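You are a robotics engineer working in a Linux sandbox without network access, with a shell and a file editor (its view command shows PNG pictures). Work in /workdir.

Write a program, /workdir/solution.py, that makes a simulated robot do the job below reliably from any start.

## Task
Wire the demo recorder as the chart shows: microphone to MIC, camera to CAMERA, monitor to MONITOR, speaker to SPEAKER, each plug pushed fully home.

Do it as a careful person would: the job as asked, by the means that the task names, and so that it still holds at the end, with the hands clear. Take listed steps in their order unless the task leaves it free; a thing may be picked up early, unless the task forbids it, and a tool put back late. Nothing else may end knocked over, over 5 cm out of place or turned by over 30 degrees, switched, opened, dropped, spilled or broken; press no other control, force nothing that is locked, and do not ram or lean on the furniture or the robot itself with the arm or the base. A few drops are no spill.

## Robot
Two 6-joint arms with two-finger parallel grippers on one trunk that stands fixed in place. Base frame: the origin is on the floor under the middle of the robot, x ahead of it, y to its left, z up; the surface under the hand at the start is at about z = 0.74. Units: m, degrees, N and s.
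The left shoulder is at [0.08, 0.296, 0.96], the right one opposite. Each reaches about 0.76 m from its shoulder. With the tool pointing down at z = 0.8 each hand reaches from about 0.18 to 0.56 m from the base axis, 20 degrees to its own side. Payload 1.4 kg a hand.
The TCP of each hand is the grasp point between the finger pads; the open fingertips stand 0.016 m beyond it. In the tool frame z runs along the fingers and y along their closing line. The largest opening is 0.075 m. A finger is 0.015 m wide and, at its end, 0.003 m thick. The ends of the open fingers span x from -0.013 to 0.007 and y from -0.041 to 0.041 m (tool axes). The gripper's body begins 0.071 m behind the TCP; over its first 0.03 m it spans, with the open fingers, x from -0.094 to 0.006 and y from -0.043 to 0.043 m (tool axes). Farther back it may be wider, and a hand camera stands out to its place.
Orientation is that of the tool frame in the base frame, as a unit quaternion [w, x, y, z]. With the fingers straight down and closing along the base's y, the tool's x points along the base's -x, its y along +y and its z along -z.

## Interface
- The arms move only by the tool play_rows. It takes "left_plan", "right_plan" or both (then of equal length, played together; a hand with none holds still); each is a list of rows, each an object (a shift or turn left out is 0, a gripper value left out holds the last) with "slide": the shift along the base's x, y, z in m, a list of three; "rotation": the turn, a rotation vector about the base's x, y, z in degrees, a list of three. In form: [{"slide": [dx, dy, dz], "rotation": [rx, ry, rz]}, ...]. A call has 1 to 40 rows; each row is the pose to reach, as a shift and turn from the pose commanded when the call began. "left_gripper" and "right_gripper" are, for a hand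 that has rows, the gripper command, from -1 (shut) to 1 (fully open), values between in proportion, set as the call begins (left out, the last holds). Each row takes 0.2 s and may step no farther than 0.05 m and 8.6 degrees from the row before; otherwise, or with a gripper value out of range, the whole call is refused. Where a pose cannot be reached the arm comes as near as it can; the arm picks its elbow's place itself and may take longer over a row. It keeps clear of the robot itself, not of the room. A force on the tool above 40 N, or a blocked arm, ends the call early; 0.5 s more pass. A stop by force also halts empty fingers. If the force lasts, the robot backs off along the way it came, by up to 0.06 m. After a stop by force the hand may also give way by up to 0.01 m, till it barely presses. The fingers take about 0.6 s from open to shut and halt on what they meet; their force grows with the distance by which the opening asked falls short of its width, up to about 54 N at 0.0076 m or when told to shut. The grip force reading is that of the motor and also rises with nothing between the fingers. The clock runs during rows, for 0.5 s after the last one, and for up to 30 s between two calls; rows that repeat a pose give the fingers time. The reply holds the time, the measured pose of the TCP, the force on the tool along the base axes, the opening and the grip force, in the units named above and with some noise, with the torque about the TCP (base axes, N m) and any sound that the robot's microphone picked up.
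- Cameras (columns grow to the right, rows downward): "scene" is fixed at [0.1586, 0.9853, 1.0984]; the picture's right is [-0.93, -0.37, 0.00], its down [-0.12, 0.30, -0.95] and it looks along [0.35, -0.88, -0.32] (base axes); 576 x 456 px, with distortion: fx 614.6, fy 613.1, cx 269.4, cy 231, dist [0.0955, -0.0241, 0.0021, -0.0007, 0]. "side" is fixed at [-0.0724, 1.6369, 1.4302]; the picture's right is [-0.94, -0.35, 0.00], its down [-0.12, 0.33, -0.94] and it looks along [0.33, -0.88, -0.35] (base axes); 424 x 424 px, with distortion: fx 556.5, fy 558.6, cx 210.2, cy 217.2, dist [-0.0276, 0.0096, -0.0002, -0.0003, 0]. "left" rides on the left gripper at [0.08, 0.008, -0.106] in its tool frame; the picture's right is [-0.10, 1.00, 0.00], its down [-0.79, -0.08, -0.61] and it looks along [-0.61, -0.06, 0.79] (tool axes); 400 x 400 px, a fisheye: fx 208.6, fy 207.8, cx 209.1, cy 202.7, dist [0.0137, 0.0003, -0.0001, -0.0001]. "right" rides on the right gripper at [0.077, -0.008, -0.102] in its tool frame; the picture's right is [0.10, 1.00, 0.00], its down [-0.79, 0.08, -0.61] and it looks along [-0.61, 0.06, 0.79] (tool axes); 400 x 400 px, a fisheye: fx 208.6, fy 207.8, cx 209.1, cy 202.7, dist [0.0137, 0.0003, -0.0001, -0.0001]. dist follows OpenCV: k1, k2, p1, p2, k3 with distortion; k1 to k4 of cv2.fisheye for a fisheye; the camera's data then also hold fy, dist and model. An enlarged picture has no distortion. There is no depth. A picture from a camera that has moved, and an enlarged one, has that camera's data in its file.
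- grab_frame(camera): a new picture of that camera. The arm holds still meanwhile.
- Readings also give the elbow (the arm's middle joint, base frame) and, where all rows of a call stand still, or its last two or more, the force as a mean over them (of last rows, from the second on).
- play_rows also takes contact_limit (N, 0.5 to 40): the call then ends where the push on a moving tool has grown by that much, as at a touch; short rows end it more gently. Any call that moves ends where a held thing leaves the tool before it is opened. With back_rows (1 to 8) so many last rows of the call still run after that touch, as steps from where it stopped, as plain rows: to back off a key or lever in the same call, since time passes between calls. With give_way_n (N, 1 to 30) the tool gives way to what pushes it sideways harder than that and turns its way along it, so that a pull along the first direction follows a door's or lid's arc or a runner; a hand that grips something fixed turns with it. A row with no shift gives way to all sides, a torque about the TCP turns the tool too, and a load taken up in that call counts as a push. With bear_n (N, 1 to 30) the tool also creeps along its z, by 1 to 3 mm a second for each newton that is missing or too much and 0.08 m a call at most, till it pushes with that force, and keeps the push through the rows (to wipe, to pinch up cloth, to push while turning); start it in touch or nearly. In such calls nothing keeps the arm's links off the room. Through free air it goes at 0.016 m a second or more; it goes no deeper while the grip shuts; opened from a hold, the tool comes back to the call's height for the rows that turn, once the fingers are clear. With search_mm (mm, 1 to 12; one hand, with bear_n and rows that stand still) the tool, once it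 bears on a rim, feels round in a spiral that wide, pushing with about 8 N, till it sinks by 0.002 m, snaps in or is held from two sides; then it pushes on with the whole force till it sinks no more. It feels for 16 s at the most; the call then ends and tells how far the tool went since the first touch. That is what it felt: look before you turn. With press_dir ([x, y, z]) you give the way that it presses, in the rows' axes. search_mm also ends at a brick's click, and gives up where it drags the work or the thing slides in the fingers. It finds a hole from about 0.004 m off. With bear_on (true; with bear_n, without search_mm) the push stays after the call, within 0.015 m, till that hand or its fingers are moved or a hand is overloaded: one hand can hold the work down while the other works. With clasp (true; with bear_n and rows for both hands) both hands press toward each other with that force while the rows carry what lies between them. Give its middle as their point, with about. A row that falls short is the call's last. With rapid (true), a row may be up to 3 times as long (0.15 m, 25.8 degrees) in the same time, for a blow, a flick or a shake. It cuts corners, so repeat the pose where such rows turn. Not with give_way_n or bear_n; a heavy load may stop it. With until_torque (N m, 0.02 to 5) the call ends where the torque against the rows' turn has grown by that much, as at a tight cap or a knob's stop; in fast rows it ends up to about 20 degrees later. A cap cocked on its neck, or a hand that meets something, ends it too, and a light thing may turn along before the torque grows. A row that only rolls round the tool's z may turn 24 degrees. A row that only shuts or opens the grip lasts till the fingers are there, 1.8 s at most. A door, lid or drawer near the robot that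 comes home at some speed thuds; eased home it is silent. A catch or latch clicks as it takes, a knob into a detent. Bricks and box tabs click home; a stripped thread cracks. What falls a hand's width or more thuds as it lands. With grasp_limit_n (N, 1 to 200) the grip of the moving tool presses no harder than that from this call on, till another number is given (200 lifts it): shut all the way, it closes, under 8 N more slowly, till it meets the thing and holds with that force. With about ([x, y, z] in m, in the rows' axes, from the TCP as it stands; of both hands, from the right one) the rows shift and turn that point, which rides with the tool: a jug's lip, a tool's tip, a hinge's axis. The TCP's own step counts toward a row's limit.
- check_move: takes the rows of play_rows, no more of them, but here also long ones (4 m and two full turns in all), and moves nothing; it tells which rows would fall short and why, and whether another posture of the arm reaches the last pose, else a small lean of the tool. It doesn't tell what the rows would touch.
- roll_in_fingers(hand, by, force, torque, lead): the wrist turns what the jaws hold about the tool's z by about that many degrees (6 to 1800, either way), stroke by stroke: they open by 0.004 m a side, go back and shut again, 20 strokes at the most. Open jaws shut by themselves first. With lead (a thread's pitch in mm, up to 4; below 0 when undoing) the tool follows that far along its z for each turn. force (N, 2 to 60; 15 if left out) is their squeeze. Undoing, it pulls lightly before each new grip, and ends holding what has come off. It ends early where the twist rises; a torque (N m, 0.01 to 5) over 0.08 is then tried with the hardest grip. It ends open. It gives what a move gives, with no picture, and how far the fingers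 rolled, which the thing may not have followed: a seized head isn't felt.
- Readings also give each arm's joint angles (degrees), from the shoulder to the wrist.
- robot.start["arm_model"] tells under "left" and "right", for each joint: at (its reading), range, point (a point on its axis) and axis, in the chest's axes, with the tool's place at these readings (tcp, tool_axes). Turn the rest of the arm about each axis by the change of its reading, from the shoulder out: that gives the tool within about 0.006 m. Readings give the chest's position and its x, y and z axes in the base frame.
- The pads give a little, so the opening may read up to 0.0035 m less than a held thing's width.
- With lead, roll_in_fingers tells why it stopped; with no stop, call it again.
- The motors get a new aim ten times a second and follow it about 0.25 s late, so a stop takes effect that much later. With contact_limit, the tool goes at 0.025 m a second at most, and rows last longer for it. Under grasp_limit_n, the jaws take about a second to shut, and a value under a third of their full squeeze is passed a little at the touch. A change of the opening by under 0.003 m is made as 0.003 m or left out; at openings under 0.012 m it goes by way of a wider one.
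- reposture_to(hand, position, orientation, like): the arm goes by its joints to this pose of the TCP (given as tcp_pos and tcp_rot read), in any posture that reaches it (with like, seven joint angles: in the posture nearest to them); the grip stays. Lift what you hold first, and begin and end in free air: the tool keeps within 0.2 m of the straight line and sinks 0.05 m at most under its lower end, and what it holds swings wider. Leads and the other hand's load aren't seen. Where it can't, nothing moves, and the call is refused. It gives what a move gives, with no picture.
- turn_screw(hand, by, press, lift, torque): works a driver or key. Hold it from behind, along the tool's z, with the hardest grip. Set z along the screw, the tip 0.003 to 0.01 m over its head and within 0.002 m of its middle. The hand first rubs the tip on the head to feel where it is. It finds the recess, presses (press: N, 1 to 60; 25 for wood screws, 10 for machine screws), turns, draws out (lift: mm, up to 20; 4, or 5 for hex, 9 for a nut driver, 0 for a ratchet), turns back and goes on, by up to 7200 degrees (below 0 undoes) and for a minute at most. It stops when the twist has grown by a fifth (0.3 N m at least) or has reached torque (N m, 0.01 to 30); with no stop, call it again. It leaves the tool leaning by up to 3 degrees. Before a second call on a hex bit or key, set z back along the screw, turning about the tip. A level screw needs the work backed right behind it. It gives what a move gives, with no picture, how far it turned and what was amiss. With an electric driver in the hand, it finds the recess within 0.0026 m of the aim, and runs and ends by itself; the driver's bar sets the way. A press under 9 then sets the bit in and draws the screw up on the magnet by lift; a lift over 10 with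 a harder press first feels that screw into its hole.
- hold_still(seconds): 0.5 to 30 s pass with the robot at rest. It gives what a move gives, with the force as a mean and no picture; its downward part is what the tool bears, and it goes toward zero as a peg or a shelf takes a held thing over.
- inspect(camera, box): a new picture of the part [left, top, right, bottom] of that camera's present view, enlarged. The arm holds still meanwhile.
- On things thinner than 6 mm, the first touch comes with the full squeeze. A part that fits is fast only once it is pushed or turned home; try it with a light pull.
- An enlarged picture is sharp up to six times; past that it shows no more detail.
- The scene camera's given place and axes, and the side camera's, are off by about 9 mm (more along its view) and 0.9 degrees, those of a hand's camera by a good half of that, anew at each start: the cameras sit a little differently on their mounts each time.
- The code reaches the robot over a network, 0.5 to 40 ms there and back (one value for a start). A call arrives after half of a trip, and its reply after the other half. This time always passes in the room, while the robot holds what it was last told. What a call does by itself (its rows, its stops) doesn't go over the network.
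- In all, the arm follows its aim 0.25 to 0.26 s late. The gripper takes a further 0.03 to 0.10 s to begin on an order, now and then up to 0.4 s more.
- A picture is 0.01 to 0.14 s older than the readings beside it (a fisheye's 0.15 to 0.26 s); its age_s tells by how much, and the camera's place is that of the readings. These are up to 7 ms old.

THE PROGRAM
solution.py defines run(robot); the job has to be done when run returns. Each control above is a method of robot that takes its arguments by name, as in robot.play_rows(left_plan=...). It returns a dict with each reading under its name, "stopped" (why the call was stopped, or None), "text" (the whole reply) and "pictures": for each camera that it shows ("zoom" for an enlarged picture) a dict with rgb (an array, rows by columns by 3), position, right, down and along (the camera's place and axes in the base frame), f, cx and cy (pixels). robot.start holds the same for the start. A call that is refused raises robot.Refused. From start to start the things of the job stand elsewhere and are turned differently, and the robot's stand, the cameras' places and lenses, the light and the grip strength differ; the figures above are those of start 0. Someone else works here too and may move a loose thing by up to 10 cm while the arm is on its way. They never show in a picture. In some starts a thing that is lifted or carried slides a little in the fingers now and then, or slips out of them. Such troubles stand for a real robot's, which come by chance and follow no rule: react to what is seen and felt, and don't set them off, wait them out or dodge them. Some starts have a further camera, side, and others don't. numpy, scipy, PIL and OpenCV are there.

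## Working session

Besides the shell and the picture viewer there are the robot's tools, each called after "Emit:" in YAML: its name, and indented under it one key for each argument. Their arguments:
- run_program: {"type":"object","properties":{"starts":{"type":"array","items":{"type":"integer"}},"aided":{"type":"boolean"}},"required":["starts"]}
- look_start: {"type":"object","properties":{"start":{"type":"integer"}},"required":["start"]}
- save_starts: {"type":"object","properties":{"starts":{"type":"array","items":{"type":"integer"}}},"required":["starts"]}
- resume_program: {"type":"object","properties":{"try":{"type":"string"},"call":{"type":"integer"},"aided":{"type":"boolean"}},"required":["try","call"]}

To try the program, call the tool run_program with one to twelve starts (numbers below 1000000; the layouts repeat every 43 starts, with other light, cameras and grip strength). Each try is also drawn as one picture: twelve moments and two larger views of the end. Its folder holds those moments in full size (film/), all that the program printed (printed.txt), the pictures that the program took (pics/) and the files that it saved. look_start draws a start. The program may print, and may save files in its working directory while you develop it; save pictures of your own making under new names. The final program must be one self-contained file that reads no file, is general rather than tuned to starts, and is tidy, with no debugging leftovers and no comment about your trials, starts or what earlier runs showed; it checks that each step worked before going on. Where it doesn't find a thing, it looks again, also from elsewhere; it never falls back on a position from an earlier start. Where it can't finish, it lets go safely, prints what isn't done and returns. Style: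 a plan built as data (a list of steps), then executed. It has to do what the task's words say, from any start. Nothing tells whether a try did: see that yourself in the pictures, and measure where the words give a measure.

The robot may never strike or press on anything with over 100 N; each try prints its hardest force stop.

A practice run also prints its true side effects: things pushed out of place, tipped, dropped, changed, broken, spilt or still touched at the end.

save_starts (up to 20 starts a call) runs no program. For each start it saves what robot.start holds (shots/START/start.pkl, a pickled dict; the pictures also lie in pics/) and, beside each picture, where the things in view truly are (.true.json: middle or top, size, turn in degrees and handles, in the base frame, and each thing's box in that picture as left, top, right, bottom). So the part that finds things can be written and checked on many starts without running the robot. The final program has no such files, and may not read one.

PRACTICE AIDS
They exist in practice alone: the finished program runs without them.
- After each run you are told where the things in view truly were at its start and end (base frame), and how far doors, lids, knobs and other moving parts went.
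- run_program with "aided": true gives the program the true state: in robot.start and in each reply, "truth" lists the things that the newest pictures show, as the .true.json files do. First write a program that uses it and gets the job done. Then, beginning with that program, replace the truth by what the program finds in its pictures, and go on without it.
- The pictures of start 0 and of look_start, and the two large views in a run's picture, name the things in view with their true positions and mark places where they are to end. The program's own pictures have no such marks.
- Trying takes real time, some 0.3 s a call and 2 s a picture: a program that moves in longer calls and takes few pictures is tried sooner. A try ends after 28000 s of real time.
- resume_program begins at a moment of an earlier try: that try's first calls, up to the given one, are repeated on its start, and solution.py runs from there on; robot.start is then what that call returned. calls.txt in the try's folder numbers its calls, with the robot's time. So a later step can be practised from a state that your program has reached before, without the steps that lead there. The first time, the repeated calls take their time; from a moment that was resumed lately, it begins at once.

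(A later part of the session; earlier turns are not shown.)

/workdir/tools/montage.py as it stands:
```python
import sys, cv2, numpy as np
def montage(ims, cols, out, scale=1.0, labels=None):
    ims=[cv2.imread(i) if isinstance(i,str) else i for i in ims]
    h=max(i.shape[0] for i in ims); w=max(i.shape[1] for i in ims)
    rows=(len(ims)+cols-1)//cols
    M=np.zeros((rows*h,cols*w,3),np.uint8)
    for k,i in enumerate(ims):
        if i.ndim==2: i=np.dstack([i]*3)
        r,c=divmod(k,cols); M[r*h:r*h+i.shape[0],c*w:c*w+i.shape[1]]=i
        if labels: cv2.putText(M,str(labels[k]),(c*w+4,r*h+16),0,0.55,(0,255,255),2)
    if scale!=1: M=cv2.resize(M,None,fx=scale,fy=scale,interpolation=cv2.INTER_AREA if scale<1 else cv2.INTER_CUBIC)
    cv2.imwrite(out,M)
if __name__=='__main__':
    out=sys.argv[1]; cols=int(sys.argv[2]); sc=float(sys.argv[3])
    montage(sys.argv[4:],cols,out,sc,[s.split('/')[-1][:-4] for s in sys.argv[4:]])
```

View /workdir/out/m1.png

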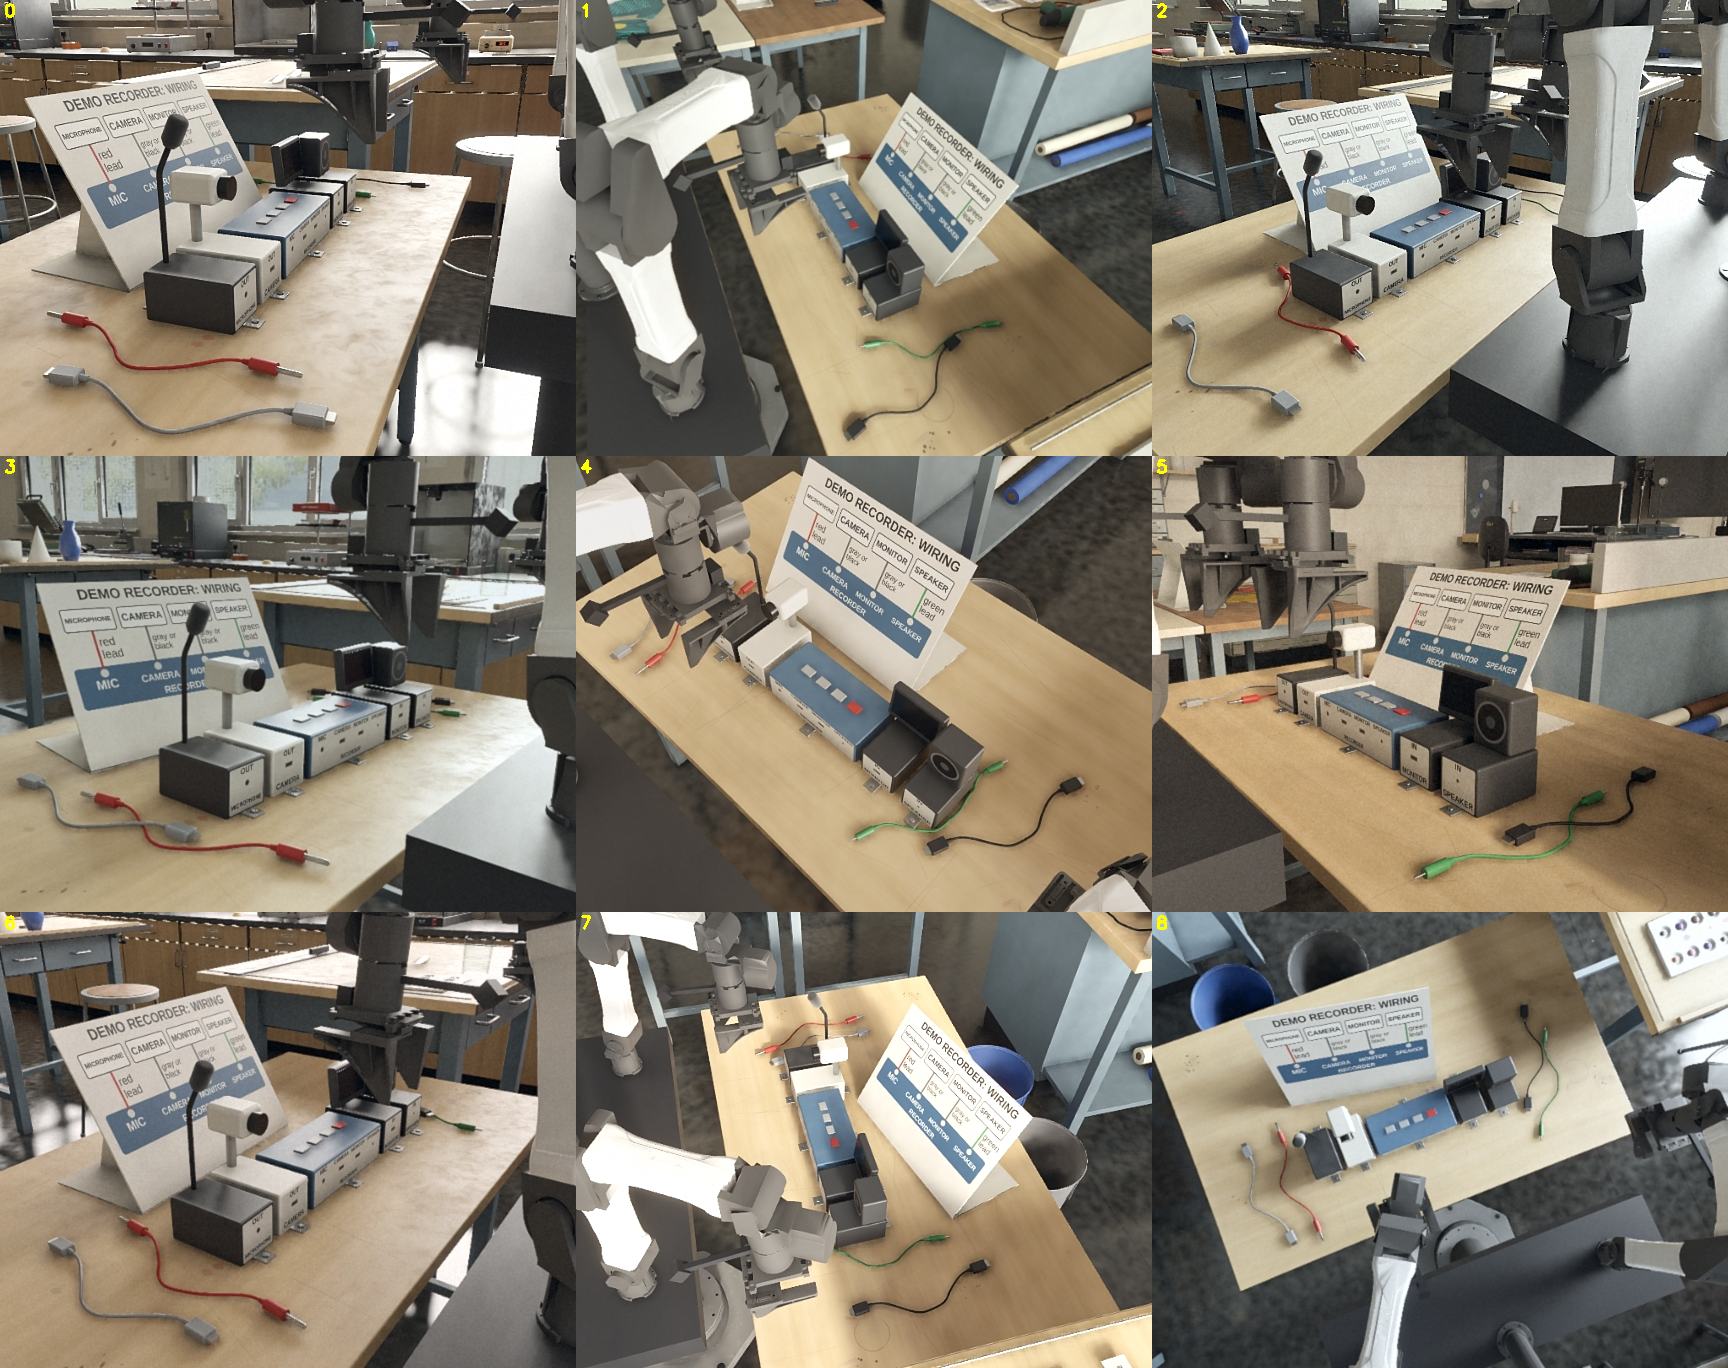

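View /workdir/out/m2.png

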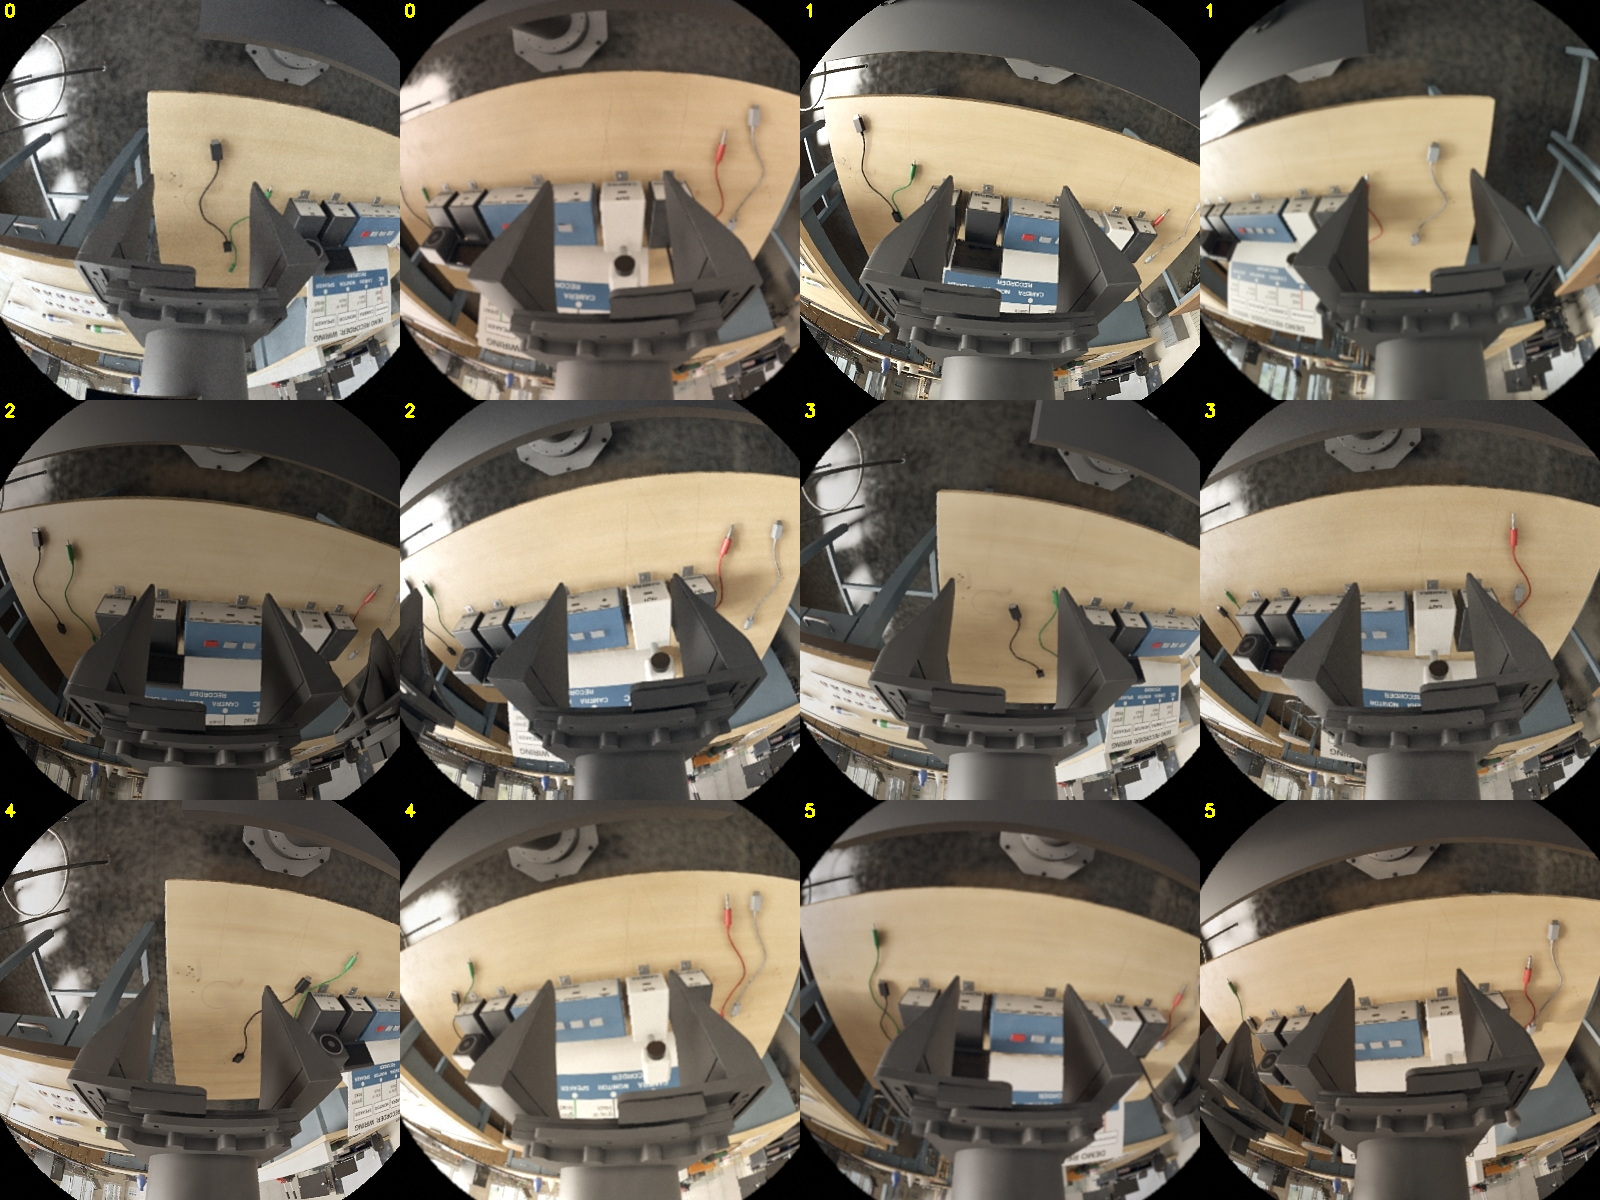

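```bash
cd /workdir; cat > tools/truth.py <<'E'
import json,glob
def truth(s):
    T={}
    for f in glob.glob(f'/workdir/shots/{s}/pics/*.true.json'):
        for t in json.load(open(f))['things']:
            T[(t['name'],tuple(t['centre']))]=t
    return list(T.values())
if __name__=='__main__':
  import pickle
  for s in range(40):
    T=truth(s)
    d=pickle.load(open(f'shots/{s}/start.pkl','rb'))
    o=[]
    for n in ['red microphone plug','grey video plug','black video plug','green speaker plug','wiring chart']:
        o.append(n[:3]+' '+' '.join('(%.2f %.2f %.3f %4d)'%(*t['centre'],t['yaw']) for t in sorted(T,key=lambda t:t['centre'][0]) if t['name']==n))
    print(s,' '.join(o), set(t['name'] for t in T if 'plug' not in t['name'] and 'lead' not in t['name'] and 'chart' not in t['name']) or '')
E
python3 tools/truth.py; python3 -c "
import pickle
for s in range(40):
    d=pickle.load(open(f'shots/{s}/start.pkl','rb'))
    P=d['pictures']
    print(s,d['left_tcp_pos'],d['right_tcp_pos'],d['chest position'],[ (k,P[k]['rgb'].shape[:2],P[k]['f']) for k in P if k in('left','right')], P['scene']['position'], 'side' in P)
"
```

```text
0 red (0.38 0.44 0.747   86) (0.66 0.42 0.747  -94) gre (0.31 0.50 0.746   95) (0.58 0.52 0.746  -85) bla (0.35 -0.39 0.746  102) (0.61 -0.33 0.746  -78) gre (0.45 -0.27 0.746   83) (0.72 -0.30 0.746  -97) wir (0.72 0.10 0.873  -96) 
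1 red (0.43 0.37 0.747   74) (0.71 0.29 0.747 -106) gre (0.36 0.52 0.746   80) (0.62 0.47 0.746 -100) bla (0.31 -0.44 0.746  105) (0.57 -0.38 0.746  -75) gre (0.41 -0.31 0.746   76) (0.68 -0.37 0.746 -104) wir  
2 red (0.38 0.37 0.747   73) (0.66 0.29 0.747 -107) gre (0.37 0.50 0.746   87) (0.63 0.49 0.746  -93) bla (0.32 -0.40 0.746   84) (0.58 -0.43 0.746  -96) gre (0.35 -0.32 0.746   89) (0.62 -0.33 0.746  -91) wir  
3 red (0.32 0.35 0.747   99) (0.61 0.39 0.747  -81) gre (0.46 0.39 0.746   95) (0.73 0.42 0.746  -85) bla (0.49 -0.40 0.746  116) (0.73 -0.29 0.746  -64) gre (0.43 -0.32 0.746  110) (0.69 -0.23 0.746  -70) wir  
4 red (0.33 0.47 0.747   94) (0.61 0.50 0.747  -86) gre (0.31 0.54 0.746   89) (0.57 0.54 0.746  -91) bla (0.43 -0.19 0.746   68) (0.68 -0.28 0.746 -112) gre (0.36 -0.08 0.746   72) (0.62 -0.17 0.746 -108) wir  
5 red (0.41 0.29 0.747   89) (0.69 0.28 0.747  -91) gre (0.32 0.34 0.746   90) (0.59 0.34 0.746  -90) bla (0.46 -0.43 0.746   90) (0.73 -0.42 0.746  -88) gre (0.34 -0.42 0.746   90) (0.61 -0.42 0.746  -90) wir  
6 red (0.35 0.33 0.747   83) (0.64 0.29 0.747  -97) gre (0.41 0.40 0.746   86) (0.68 0.38 0.746  -94) bla (0.47 -0.37 0.746   71) (0.72 -0.46 0.746 -109) gre (0.36 -0.34 0.746   91) (0.64 -0.34 0.746  -89) wir  
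7 red (0.41 0.40 0.747  105) (0.69 0.47 0.747  -75) gre (0.44 0.35 0.746  103) (0.70 0.41 0.746  -77) bla (0.47 -0.41 0.746   96) (0.73 -0.38 0.746  -84) gre (0.40 -0.26 0.746   82) (0.67 -0.29 0.746  -98) wir  
8 red (0.38 0.38 0.747   91) (0.66 0.39 0.747  -89) gre (0.39 0.46 0.746   96) (0.65 0.49 0.746  -84) bla (0.49 -0.30 0.746   70) (0.74 -0.39 0.746 -110) gre (0.40 -0.30 0.746   67) (0.65 -0.42 0.746 -116) wir  
9 red (0.45 0.30 0.747   97) (0.73 0.34 0.747  -83) gre (0.37 0.37 0.746   97) (0.64 0.40 0.746  -83) bla (0.42 -0.41 0.746   89) (0.69 -0.42 0.746  -91) gre (0.30 -0.35 0.746   77) (0.56 -0.41 0.746 -103) wir (0.72 0.01 0.873  -90) 
10 red (0.10 0.47 0.747  138) (0.29 0.69 0.747  -42) gre (0.12 0.56 0.746  153) (0.24 0.80 0.746  -27) bla (0.63 0.00 0.746  140) (0.80 0.21 0.746  -40) gre (0.60 0.04 0.746  145) (0.76 0.26 0.746  -35) wir  
11 red (0.38 0.41 0.747   78) (0.66 0.35 0.747 -102) gre (0.36 0.50 0.746   87) (0.63 0.49 0.746  -93) bla (0.43 -0.44 0.746   97) (0.70 -0.41 0.746  -83) gre (0.47 -0.32 0.746   90) (0.74 -0.31 0.746  -90) wir  
12 red (0.37 0.42 0.747   98) (0.66 0.46 0.747  -82) gre (0.42 0.36 0.746   85) (0.69 0.34 0.746  -95) bla (0.42 -0.42 0.746  106) (0.68 -0.35 0.746  -74) gre (0.35 -0.26 0.746   84) (0.62 -0.29 0.746  -96) wir  
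13 red (0.33 0.39 0.747   90) (0.62 0.39 0.747  -90) gre (0.38 0.45 0.746  107) (0.63 0.53 0.746  -73) bla (0.43 -0.29 0.746   86) (0.69 -0.32 0.746  -96) gre (0.33 -0.27 0.746   80) (0.59 -0.32 0.746 -101) wir  
14 red (0.34 0.44 0.747  108) (0.62 0.53 0.747  -72) gre (0.43 0.43 0.746   92) (0.70 0.44 0.746  -88) bla (0.43 -0.41 0.746  108) (0.68 -0.33 0.746  -72) gre (0.44 -0.27 0.746   92) (0.71 -0.26 0.746  -88) wir  
15 red (0.07 0.49 0.747  137) (0.26 0.70 0.747  -43) gre (0.00 0.53 0.746  142) (0.17 0.74 0.746  -38) bla (0.59 -0.05 0.746  145) (0.74 0.17 0.746  -34) gre (0.66 0.05 0.746  156) (0.77 0.30 0.746  -24) wir  
16 red (0.36 0.32 0.747   99) (0.64 0.36 0.747  -81) gre (0.40 0.53 0.746   77) (0.66 0.47 0.746 -103) bla (0.49 -0.43 0.746   93) (0.76 -0.41 0.746  -87) gre (0.49 -0.35 0.746   87) (0.76 -0.37 0.746  -93) wir  
17 red (0.36 0.43 0.747   86) (0.65 0.41 0.747  -94) gre (0.49 0.56 0.746   73) (0.75 0.48 0.746 -107) bla (0.53 -0.39 0.746  110) (0.78 -0.30 0.746  -70) gre (0.42 -0.21 0.746   81) (0.69 -0.26 0.746  -99) wir  
18 red (0.34 0.41 0.747   93) (0.63 0.43 0.747  -87) gre (0.43 0.36 0.746   86) (0.70 0.35 0.746  -94) bla (0.44 -0.29 0.746   83) (0.70 -0.32 0.746  -97) gre (0.31 -0.20 0.746   68) (0.56 -0.31 0.746 -112) wir  
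19 red (0.40 0.32 0.747   90) (0.69 0.31 0.747  -90) gre (0.37 0.40 0.746  111) (0.62 0.49 0.746  -69) bla (0.42 -0.36 0.746   77) (0.68 -0.42 0.746 -103) gre (0.31 -0.38 0.746   87) (0.58 -0.39 0.746  -96) wir  
20 red (0.36 0.22 0.747  111) (0.63 0.32 0.747  -69) gre (0.43 0.31 0.746  109) (0.69 0.40 0.746  -71) bla (0.43 -0.44 0.746   79) (0.70 -0.49 0.746 -101) gre (0.31 -0.28 0.746   70) (0.56 -0.38 0.746 -110) wir  
21 red (0.33 0.35 0.747   97) (0.62 0.38 0.747  -83) gre (0.31 0.45 0.746   89) (0.58 0.45 0.746  -91) bla (0.40 -0.27 0.746   92) (0.66 -0.26 0.746  -88) gre (0.29 -0.30 0.746   91) (0.57 -0.30 0.746  -89) wir  
22 red (0.40 0.32 0.747   98) (0.68 0.36 0.747  -82) gre (0.34 0.40 0.746   67) (0.59 0.29 0.746 -113) bla (0.47 -0.46 0.746  102) (0.73 -0.41 0.746  -78) gre (0.40 -0.37 0.746   73) wir  
23 red (0.50 0.32 0.747   94) (0.79 0.34 0.747  -86) gre (0.39 0.34 0.746   94) (0.65 0.36 0.746  -86) bla (0.46 -0.53 0.746   90) (0.72 -0.52 0.746  -90) gre (0.43 -0.39 0.746  106) (0.70 -0.31 0.746  -74) wir  
24 red (0.36 0.27 0.747  110) (0.63 0.37 0.747  -70) gre (0.39 0.45 0.746   97) (0.66 0.49 0.746  -83) bla (0.38 -0.39 0.746   95) (0.65 -0.37 0.746  -85) gre (0.40 -0.27 0.746   83) (0.67 -0.30 0.746  -97) wir  
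25 red (0.49 0.42 0.747   80) (0.77 0.36 0.747 -101) gre (0.49 0.35 0.746  110) (0.75 0.45 0.747  -62) bla (0.47 -0.29 0.746   78) (0.73 -0.35 0.746 -102) gre (0.39 -0.27 0.746   90) (0.66 -0.27 0.746  -90) wir  
26 red (0.45 0.41 0.747   73) (0.72 0.33 0.747 -107) gre (0.43 0.49 0.746   88) (0.69 0.48 0.746  -92) bla (0.33 -0.41 0.746   87) (0.59 -0.42 0.746  -93) gre (0.31 -0.28 0.746   74) (0.57 -0.36 0.746 -106) wir  
27 red (0.43 0.35 0.747  102) (0.71 0.41 0.747  -78) gre (0.51 0.39 0.746   76) (0.77 0.32 0.746 -104) bla (0.36 -0.38 0.746   81) (0.62 -0.42 0.746  -99) gre (0.42 -0.24 0.746   65) (0.66 -0.35 0.746 -115) wir  
28 red (0.46 0.34 0.747   93) (0.74 0.35 0.747  -87) gre (0.34 0.43 0.746   99) (0.61 0.47 0.746  -81) bla (0.42 -0.45 0.746   91) (0.69 -0.45 0.746  -89) gre (0.39 -0.34 0.746   87) (0.66 -0.36 0.746  -93) wir  
29 red (0.42 0.38 0.747   72) (0.69 0.29 0.747 -108) gre (0.36 0.45 0.746   89) (0.63 0.44 0.746  -91) bla (0.31 -0.42 0.746  101) (0.57 -0.37 0.746  -79) gre (0.32 -0.34 0.746   95) (0.59 -0.31 0.746  -85) wir  
30 red (0.41 0.39 0.747  115) (0.68 0.48 0.747  -67) gre (0.46 0.48 0.746   69) (0.72 0.41 0.746 -104) bla (0.45 -0.33 0.746   95) (0.72 -0.30 0.746  -85) gre (0.34 -0.32 0.746   69) (0.59 -0.41 0.746 -111) wir  
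31 red (0.44 0.45 0.747   76) (0.72 0.38 0.747 -104) gre (0.42 0.52 0.746   97) (0.69 0.55 0.746  -83) bla (0.30 -0.36 0.746   96) (0.56 -0.33 0.746  -83) gre (0.35 -0.30 0.746   93) (0.62 -0.29 0.746  -88) wir  
32 red (0.38 0.33 0.747  107) (0.65 0.41 0.747  -73) gre (0.37 0.51 0.746   80) (0.63 0.46 0.746 -100) bla (0.37 -0.36 0.746   81) (0.63 -0.41 0.746  -99) gre (0.38 -0.32 0.746   95) (0.65 -0.30 0.746  -85) wir (0.73 -0.04 0.873  -81) 
33 red (0.37 0.28 0.747  104) (0.65 0.35 0.747  -76) gre (0.35 0.45 0.746   90) (0.61 0.45 0.746  -90) bla (0.37 -0.37 0.746   86) (0.64 -0.39 0.746  -94) gre (0.44 -0.31 0.746   90) (0.71 -0.31 0.746  -90) wir  
34 red (0.38 0.34 0.747  107) (0.66 0.43 0.747  -73) gre (0.47 0.41 0.746  108) (0.72 0.50 0.746  -72) bla (0.47 -0.25 0.746   87) (0.74 -0.26 0.746  -93) gre (0.36 -0.30 0.746   88) (0.64 -0.31 0.746  -92) wir  
35 red (0.38 0.44 0.747   90) (0.67 0.44 0.747  -90) gre (0.41 0.58 0.746   72) (0.66 0.50 0.746 -108) bla (0.35 -0.41 0.746  103) (0.61 -0.34 0.746  -77) gre (0.38 -0.14 0.746   96) (0.65 -0.12 0.746  -84) wir  
36 red (0.37 0.32 0.747   89) (0.66 0.32 0.747  -91) gre (0.45 0.36 0.746   95) (0.71 0.39 0.746  -85) bla (0.38 -0.41 0.746  100) (0.64 -0.36 0.746  -80) gre (0.39 -0.27 0.746   80) (0.66 -0.32 0.746 -100) wir  
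37 red (0.45 0.54 0.747   86) (0.73 0.52 0.747  -96) gre (0.36 0.44 0.746  117) (0.60 0.56 0.746  -63) bla (0.36 -0.33 0.746  104) (0.62 -0.26 0.746  -76) gre (0.33 -0.25 0.746   96) (0.60 -0.22 0.746  -84) wir  
38 red (0.34 0.38 0.747   90) (0.63 0.38 0.747  -90) gre (0.32 0.43 0.746  104) (0.58 0.49 0.746  -76) bla (0.37 -0.37 0.746   68) (0.62 -0.47 0.746 -112) gre (0.40 -0.25 0.746   80) (0.67 -0.30 0.746 -100) wir  
39 red (0.12 0.45 0.747  127) (0.35 0.62 0.747  -53) gre (-0.01 0.57 0.746  149) (0.13 0.80 0.746  -31) bla (0.58 -0.06 0.746  141) (0.74 0.15 0.746  -39) gre (0.52 0.06 0.746  124) (0.75 0.21 0.746  -56) wir (0.63 0.50 0.873  -47) 
0 [0.3166, 0.2354, 0.9822] [0.2858, -0.4217, 0.982] [0.0002, 0.0, 0.9601] [('right', (400, 400), 208.6), ('left', (400, 400), 208.6)] [0.1586 0.9853 1.0984] True
1 [0.2509, 0.4755, 1.0095] [0.2493, -0.1069, 1.0293] [-0.0001, 0.0001, 0.96] [('right', (400, 400), 208.6), ('left', (400, 400), 208.6)] [ 0.1817 -0.678   1.5474] True
2 [0.2948, 0.1584, 0.9828] [0.2655, -0.0642, 0.983] [0.0001, 0.0001, 0.9602] [('right', (400, 400), 208.6), ('left', (400, 400), 208.6)] [-0.0897  0.7984  1.2036] True
3 [0.2915, 0.1618, 0.9828] [0.2744, -0.4458, 0.9804] [-0.0003, 0.0, 0.96] [('right', (400, 400), 208.6), ('left', (400, 400), 208.6)] [-0.0224  0.8651  1.087 ] True
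4 [0.3039, 0.2547, 1.0184] [0.2969, -0.4005, 0.9812] [-0.0001, -0.0, 0.96] [('right', (400, 400), 208.6), ('left', (400, 400), 208.6)] [ 0.0624 -0.3292  1.732 ] True
5 [0.2686, 0.0533, 0.984] [0.293, -0.1578, 0.9831] [-0.0001, -0.0004, 0.96] [('right', (400, 400), 208.6), ('left', (400, 400), 208.6)] [-0.0262 -0.848   1.1102] True
6 [0.3102, 0.1307, 0.9829] [0.2604, -0.4697, 0.9801] [0.0, 0.0001, 0.9599] [('right', (400, 400), 208.6), ('left', (400, 400), 208.6)] [0.0258 0.8012 1.2204] True
7 [0.2934, 0.156, 1.0298] [0.2758, -0.4467, 1.026] [0.0, 0.0, 0.9601] [('right', (400, 400), 208.6), ('left', (400, 400), 208.6)] [ 0.2943 -0.8904  1.9033] True
8 [0.3048, 0.1324, 1.0073] [0.2734, -0.4495, 0.9805] [-0.0001, -0.0001, 0.9599] [('right', (400, 400), 208.6), ('left', (400, 400), 208.6)] [0.424  0.0664 1.909 ] True
9 [0.3166, 0.1007, 0.9841] [0.242, -0.4928, 0.9809] [0.0, 0.0001, 0.9599] [('right', (400, 400), 208.6), ('left', (400, 400), 208.6)] [ 0.3893 -0.7843  1.5587] True
10 [0.0711, 0.5722, 1.014] [0.2703, 0.0136, 0.9843] [0.0001, -0.0001, 0.9599] [('right', (400, 400), 208.6), ('left', (400, 400), 208.6)] [ 0.7242 -0.4044  1.4337] True
11 [0.2914, 0.1623, 0.9822] [0.3108, -0.1174, 0.9837] [0.0, -0.0001, 0.9599] [('right', (400, 400), 208.6), ('left', (400, 400), 208.6)] [ 0.6095 -0.5349  1.732 ] True
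12 [0.3321, 0.218, 0.9833] [0.312, -0.1184, 0.9829] [0.0001, -0.0001, 0.96] [('right', (400, 400), 208.6), ('left', (400, 400), 208.6)] [0.0318 0.7608 1.3948] True
13 [0.2513, 0.4783, 1.0161] [0.3044, -0.1325, 0.9834] [0.0002, -0.0001, 0.9601] [('right', (400, 400), 208.6), ('left', (400, 400), 208.6)] [0.157  0.9484 1.1604] True
14 [0.3345, 0.2115, 0.9828] [0.2853, -0.4236, 0.98] [-0.0, -0.0001, 0.96] [('right', (400, 400), 208.6), ('left', (400, 400), 208.6)] [0.0124 0.8899 1.1173] True
15 [0.1556, 0.5377, 0.9791] [0.3981, -0.3031, 0.8844] [-0.0, 0.0001, 0.96] [('right', (400, 400), 208.6), ('left', (400, 400), 208.6)] [ 0.7714 -0.6203  1.1524] True
16 [0.2534, 0.4775, 0.9793] [0.2645, -0.0675, 0.9828] [-0.0, 0.0001, 0.96] [('right', (400, 400), 208.6), ('left', (400, 400), 208.6)] [0.6997 1.2196 2.2347] True
17 [0.236, 0.4963, 0.9798] [0.2657, -0.07, 0.9833] [-0.0001, -0.0001, 0.96] [('right', (400, 400), 208.6), ('left', (400, 400), 208.6)] [ 0.6415 -0.0362  1.8802] True
18 [0.2459, 0.4745, 1.0011] [0.3077, -0.1247, 1.0037] [-0.0001, -0.0, 0.96] [('right', (400, 400), 208.6), ('left', (400, 400), 208.6)] [ 0.0307 -0.7465  1.2574] True
19 [0.3123, 0.1153, 0.9835] [0.3131, -0.1111, 0.9837] [0.0001, 0.0, 0.9598] [('right', (400, 400), 208.6), ('left', (400, 400), 208.6)] [ 0.7532 -0.6751  1.5825] True
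20 [0.3063, 0.1398, 1.0026] [0.2896, -0.1648, 0.9828] [-0.0001, -0.0, 0.96] [('right', (400, 400), 208.6), ('left', (400, 400), 208.6)] [-0.0138  0.806   1.1636] True
21 [0.301, 0.1437, 1.008] [0.2594, -0.0783, 0.9835] [0.0, -0.0001, 0.96] [('right', (400, 400), 208.6), ('left', (400, 400), 208.6)] [ 1.1832 -0.1873  1.9935] True
22 [0.307, 0.1318, 0.9831] [0.2575, -0.4659, 0.9813] [-0.0001, -0.0, 0.96] [('right', (400, 400), 208.6), ('left', (400, 400), 208.6)] [-0.0656  0.779   1.0937] True
23 [0.3089, 0.1223, 0.9834] [0.3314, -0.2123, 0.9828] [-0.0001, -0.0001, 0.96] [('right', (400, 400), 208.6), ('left', (400, 400), 208.6)] [ 0.2476 -0.994   1.0851] True
24 [0.2835, 0.1767, 1.0081] [0.302, -0.1372, 0.9833] [0.0001, -0.0001, 0.9598] [('right', (400, 400), 208.6), ('left', (400, 400), 208.6)] [-0.0301  0.7832  1.3006] True
25 [0.3002, 0.1422, 0.9831] [0.2751, -0.4509, 0.9801] [0.0, 0.0001, 0.9601] [('right', (400, 400), 208.6), ('left', (400, 400), 208.6)] [0.2488 0.9142 1.2472] True
26 [0.3008, 0.1392, 1.0197] [0.3072, -0.1283, 0.9834] [-0.0002, -0.0002, 0.9601] [('right', (400, 400), 208.6), ('left', (400, 400), 208.6)] [ 0.2645 -0.9528  1.8286] True
27 [0.2537, 0.4757, 1.0185] [0.3149, -0.11, 0.9834] [0.0, 0.0002, 0.9599] [('right', (400, 400), 208.6), ('left', (400, 400), 208.6)] [ 0.3195 -0.3144  1.8419] True
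28 [0.2663, 0.4563, 0.9807] [0.2898, -0.1646, 0.9825] [-0.0, -0.0, 0.9601] [('right', (400, 400), 208.6), ('left', (400, 400), 208.6)] [-0.0052 -0.8271  1.1976] True
29 [0.2989, 0.1461, 0.9838] [0.269, -0.447, 0.9819] [0.0001, -0.0, 0.96] [('right', (400, 400), 208.6), ('left', (400, 400), 208.6)] [0.06   0.8695 1.0712] True
30 [0.2489, 0.4763, 0.9796] [0.3084, -0.1227, 0.9834] [-0.0002, 0.0001, 0.9602] [('right', (400, 400), 208.6), ('left', (400, 400), 208.6)] [0.2893 0.6405 1.6841] True
31 [0.3077, 0.2487, 0.9815] [0.2644, -0.0644, 0.9835] [0.0001, 0.0, 0.9602] [('right', (400, 400), 208.6), ('left', (400, 400), 208.6)] [ 0.4997 -0.0209  1.9149] True
32 [0.2491, 0.4759, 1.0081] [0.3141, -0.1117, 0.9839] [-0.0001, 0.0001, 0.9599] [('right', (400, 400), 208.6), ('left', (400, 400), 208.6)] [ 0.0856 -0.8443  1.1154] True
33 [0.3334, 0.2142, 0.9831] [0.2758, -0.4497, 0.9804] [-0.0001, -0.0, 0.9601] [('right', (400, 400), 208.6), ('left', (400, 400), 208.6)] [ 0.2745 -0.6192  1.6139] True
34 [0.2365, 0.4967, 0.9794] [0.2669, -0.0616, 1.004] [-0.0001, 0.0001, 0.9601] [('right', (400, 400), 208.6), ('left', (400, 400), 208.6)] [0.2446 0.9713 1.1218] True
35 [0.2321, 0.4994, 1.002] [0.2894, -0.426, 0.9793] [-0.0002, -0.0001, 0.96] [('right', (400, 400), 208.6), ('left', (400, 400), 208.6)] [0.1441 1.0209 1.0741] True
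36 [0.2516, 0.4788, 1.0079] [0.2723, -0.4461, 0.9807] [0.0002, 0.0, 0.9599] [('right', (400, 400), 208.6), ('left', (400, 400), 208.6)] [-0.5849  1.1838  1.5978] True
37 [0.2132, 0.5146, 0.9796] [0.2686, -0.033, 0.9837] [0.0001, 0.0001, 0.9602] [('right', (400, 400), 208.6), ('left', (400, 400), 208.6)] [ 0.0383 -0.7144  1.0979] True
38 [0.2806, 0.1811, 1.0295] [0.275, -0.4469, 1.0202] [0.0002, 0.0001, 0.9601] [('right', (400, 400), 208.6), ('left', (400, 400), 208.6)] [0.1695 0.9509 1.11  ] True
39 [0.2681, 0.3637, 0.982] [0.3166, -0.3477, 0.9789] [0.0001, -0.0001, 0.96] [('right', (400, 400), 208.6), ('left', (400, 400), 208.6)] [ 0.3913 -0.3384  1.7809] True
```

Emit:
save_starts:
  starts: [40,41,42,43,53,58,82,86,96,101,1000,1001,1002,5000,77777]

```text
shots/40: start.pkl, pics/000_scene.true.json, pics/000_right.true.json, pics/000_left.true.json, pics/000_side.true.json
shots/41: start.pkl, pics/000_scene.true.json, pics/000_right.true.json, pics/000_left.true.json, pics/000_side.true.json
shots/42: start.pkl, pics/000_scene.true.json, pics/000_right.true.json, pics/000_left.true.json, pics/000_side.true.json
shots/43: start.pkl, pics/000_scene.true.json, pics/000_right.true.json, pics/000_left.true.json, pics/000_side.true.json
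shots/53: start.pkl, pics/000_scene.true.json, pics/000_right.true.json, pics/000_left.true.json, pics/000_side.true.json
shots/58: start.pkl, pics/000_scene.true.json, pics/000_right.true.json, pics/000_left.true.json, pics/000_side.true.json
shots/82: start.pkl, pics/000_scene.true.json, pics/000_right.true.json, pics/000_left.true.json, pics/000_side.true.json
shots/86: start.pkl, pics/000_scene.true.json, pics/000_right.true.json, pics/000_left.true.json, pics/000_side.true.json
shots/96: start.pkl, pics/000_scene.true.json, pics/000_right.true.json, pics/000_left.true.json, pics/000_side.true.json
shots/101: start.pkl, pics/000_scene.true.json, pics/000_right.true.json, pics/000_left.true.json, pics/000_side.true.json
shots/1000: start.pkl, pics/000_scene.true.json, pics/000_right.true.json, pics/000_left.true.json, pics/000_side.true.json
shots/1001: start.pkl, pics/000_scene.true.json, pics/000_right.true.json, pics/000_left.true.json, pics/000_side.true.json
shots/1002: start.pkl, pics/000_scene.true.json, pics/000_right.true.json, pics/000_left.true.json, pics/000_side.true.json
shots/5000: start.pkl, pics/000_scene.true.json, pics/000_right.true.json, pics/000_left.true.json, pics/000_side.true.json
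shots/77777: start.pkl, pics/000_scene.true.json, pics/000_right.true.json, pics/000_left.true.json, pics/000_side.true.json
```

Emit:
look_start:
  start: 10

```text
clock: 0.0
left_tcp_pos: [0.0711, 0.5722, 1.014]
left_tcp_rot: [-0.001, -0.005, 1.0, -0.003]
left_force: [0.0, 0.5, -0.2]
left_moment: [-0.03, 0.01, 0.02]
left_width: 0.0749
left_finger_force: 0.0
left_joint angles: [-78.6, 2.0, 0.0, 94.8, 83.5, 90.1, -77.9]
left_elbow: [0.0658, 0.3291, 1.2241]
right_tcp_pos: [0.2703, 0.0136, 0.9843]
right_tcp_rot: [-0.002, -0.007, 1.0, 0.004]
right_force: [0.2, -0.6, 0.3]
right_moment: [0.0, 0.02, 0.02]
right_width: 0.0749
right_finger_force: 0.0
right_joint angles: [50.8, 30.4, 0.0, 64.9, 84.4, 89.6, 50.0]
right_elbow: [0.157, -0.181, 1.188]
chest position: [0.0001, -0.0001, 0.9599]
chest axes: [[1.0, 0.0, 0.0], [0.0, 1.0, 0.0], [0.0, 0.0, 1.0]]
pictures: runs/004_start10/pics/000_scene.png, runs/004_start10/pics/000_right.png, runs/004_start10/pics/000_left.png, runs/004_start10/pics/000_side.png
```

```bash
cd /workdir; python3 -c "
import sys; sys.path.insert(0,'tools')
from montage import *
from truth import truth
import pickle,os
montage([f'shots/{i}/pics/000_scene.png' for i in (10,15,39,40,41,42)],3,'out/m1.png',1,(10,15,39,40,41,42))
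for s in [40,41,42,0,43,86,10,53,96,15,58,101,39,82,1000,1001,1002,5000,77777]:
    T=truth(s)
    d=pickle.load(open(f'shots/{s}/start.pkl','rb'))
    o=[]
    for n in ['red microphone plug','grey video plug','black video plug','green speaker plug','wiring chart']:
        o.append(n[:3]+' '+' '.join('(%.2f %.2f %4d)'%(*t['centre'][:2],t['yaw']) for t in sorted(T,key=lambda t:t['centre'][0]) if t['name']==n))
    print(s,s%43,' '.join(o), d['pictures']['scene']['position'], d['pictures']['left']['f'], d['pictures']['left']['cx'],d['pictures']['left']['dist'],'side' in d['pictures'])
"
```

```text
40 40 red (0.37 0.48  102) (0.66 0.54  -78) gre (0.45 0.57   70) (0.70 0.48 -110) bla (0.43 -0.33  103) (0.69 -0.27  -77) gre (0.44 -0.20   90) (0.71 -0.20  -90) wir  [ 0.0657 -0.4043  1.6579] 208.6 209.1 [ 0.0137  0.0003 -0.0001 -0.0001] True
41 41 red (0.33 0.35  101) (0.61 0.41  -79) gre (0.29 0.48   92) (0.56 0.49  -88) bla (0.47 -0.31   82) (0.73 -0.35  -99) gre (0.31 -0.28   88) (0.58 -0.29  -92) wir  [ 0.5712 -0.7498  1.4715] 208.6 209.1 [ 0.0137  0.0003 -0.0001 -0.0001] True
42 42 red (0.36 0.24  105) (0.64 0.31  -75) gre (0.50 0.40   77) (0.76 0.34 -103) bla (0.35 -0.46   74) (0.61 -0.53 -106) gre (0.46 -0.41   98) (0.73 -0.37  -82) wir  [0.0344 0.6713 1.2993] 208.6 209.1 [ 0.0137  0.0003 -0.0001 -0.0001] True
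0 0 red (0.38 0.44   86) (0.66 0.42  -94) gre (0.31 0.50   95) (0.58 0.52  -85) bla (0.35 -0.39  102) (0.61 -0.33  -78) gre (0.45 -0.27   83) (0.72 -0.30  -97) wir (0.72 0.10  -96) [0.1586 0.9853 1.0984] 208.6 209.1 [ 0.0137  0.0003 -0.0001 -0.0001] True
43 0 red (0.38 0.44   86) (0.66 0.42  -94) gre (0.31 0.50   95) (0.58 0.52  -85) bla (0.35 -0.39  102) (0.61 -0.33  -78) gre (0.45 -0.27   83) (0.72 -0.30  -97) wir (0.72 0.10  -96) [0.8887 0.5579 1.6921] 208.6 209.1 [ 0.0137  0.0003 -0.0001 -0.0001] True
86 0 red (0.38 0.44   86) (0.66 0.42  -94) gre (0.31 0.50   95) (0.58 0.52  -85) bla (0.35 -0.39  102) (0.61 -0.33  -78) gre (0.45 -0.27   83) (0.72 -0.30  -97) wir  [ 0.6578 -1.0706  2.2259] 208.6 209.1 [ 0.0137  0.0003 -0.0001 -0.0001] True
10 10 red (0.10 0.47  138) (0.29 0.69  -42) gre (0.12 0.56  153) (0.24 0.80  -27) bla (0.63 0.00  140) (0.80 0.21  -40) gre (0.60 0.04  145) (0.76 0.26  -35) wir  [ 0.7242 -0.4044  1.4337] 208.6 209.1 [ 0.0137  0.0003 -0.0001 -0.0001] True
53 10 red (0.10 0.47  138) (0.29 0.69  -42) gre (0.12 0.56  153) (0.24 0.80  -27) bla (0.63 0.00  140) (0.80 0.21  -40) gre (0.60 0.04  145) (0.76 0.26  -35) wir  [ 0.759  -0.4938  1.2055] 208.6 209.1 [ 0.0137  0.0003 -0.0001 -0.0001] True
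96 10 red (0.10 0.47  138) (0.29 0.69  -42) gre (0.12 0.56  153) (0.24 0.80  -27) bla (0.63 0.00  140) (0.80 0.21  -40) gre (0.60 0.04  145) (0.76 0.26  -35) wir  [ 0.6811 -0.6017  1.301 ] 208.6 209.1 [ 0.0137  0.0003 -0.0001 -0.0001] True
15 15 red (0.07 0.49  137) (0.26 0.70  -43) gre (0.00 0.53  142) (0.17 0.74  -38) bla (0.59 -0.05  145) (0.74 0.17  -34) gre (0.66 0.05  156) (0.77 0.30  -24) wir  [ 0.7714 -0.6203  1.1524] 208.6 209.1 [ 0.0137  0.0003 -0.0001 -0.0001] True
58 15 red (0.07 0.49  137) (0.26 0.70  -43) gre (0.00 0.53  142) (0.17 0.74  -38) bla (0.59 -0.05  145) (0.74 0.17  -34) gre (0.66 0.05  156) (0.77 0.30  -24) wir  [-0.6169  0.6223  1.204 ] 208.6 209.1 [ 0.0137  0.0003 -0.0001 -0.0001] True
101 15 red (0.07 0.49  137) (0.26 0.70  -43) gre (0.00 0.53  142) (0.17 0.74  -38) bla (0.59 -0.05  145) (0.74 0.17  -34) gre (0.66 0.05  156) (0.77 0.30  -24) wir  [ 0.557  -0.5834  1.4873] 208.6 209.1 [ 0.0137  0.0003 -0.0001 -0.0001] True
39 39 red (0.12 0.45  127) (0.35 0.62  -53) gre (-0.01 0.57  149) (0.13 0.80  -31) bla (0.58 -0.06  141) (0.74 0.15  -39) gre (0.52 0.06  124) (0.75 0.21  -56) wir (0.63 0.50  -47) [ 0.3913 -0.3384  1.7809] 208.6 209.1 [ 0.0137  0.0003 -0.0001 -0.0001] True
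82 39 red (0.12 0.45  127) (0.35 0.62  -53) gre (0.13 0.80  -31) bla (0.58 -0.06  141) (0.74 0.15  -39) gre (0.52 0.06  124) (0.75 0.21  -56) wir (0.63 0.50  -47) [ 0.7469 -0.5098  1.4365] 208.6 209.1 [ 0.0137  0.0003 -0.0001 -0.0001] True
1000 11 red (0.38 0.41   78) (0.66 0.35 -102) gre (0.36 0.50   87) (0.63 0.49  -93) bla (0.43 -0.44   97) (0.70 -0.41  -83) gre (0.47 -0.32   90) (0.74 -0.31  -90) wir  [0.5791 0.7033 1.6475] 208.6 209.1 [ 0.0137  0.0003 -0.0001 -0.0001] True
1001 12 red (0.37 0.42   98) (0.66 0.46  -82) gre (0.42 0.36   85) (0.69 0.34  -95) bla (0.42 -0.42  106) (0.68 -0.35  -74) gre (0.35 -0.26   85) (0.62 -0.28  -95) wir  [0.1802 0.7259 1.5421] 208.6 209.1 [ 0.0137  0.0003 -0.0001 -0.0001] True
1002 13 red (0.33 0.39   90) (0.62 0.39  -90) gre (0.38 0.45  107) (0.63 0.53  -73) bla (0.43 -0.29   86) (0.69 -0.32  -96) gre (0.33 -0.27   80) (0.59 -0.32 -101) wir  [ 1.0397 -0.0854  1.6944] 208.6 209.1 [ 0.0137  0.0003 -0.0001 -0.0001] True
5000 12 red (0.37 0.42   98) (0.66 0.46  -82) gre (0.42 0.36   85) (0.69 0.34  -95) bla (0.42 -0.42  106) (0.68 -0.35  -74) gre (0.35 -0.26   84) (0.62 -0.29  -96) wir  [0.0433 0.8339 1.2668] 208.6 209.1 [ 0.0137  0.0003 -0.0001 -0.0001] True
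77777 33 red (0.37 0.28  104) gre (0.35 0.45   90) (0.61 0.45  -90) bla (0.37 -0.37   86) (0.64 -0.39  -94) gre (0.44 -0.31   90) (0.71 -0.31  -90) wir  [ 0.0441 -0.8016  1.1593] 208.6 209.1 [ 0.0137  0.0003 -0.0001 -0.0001] True
```

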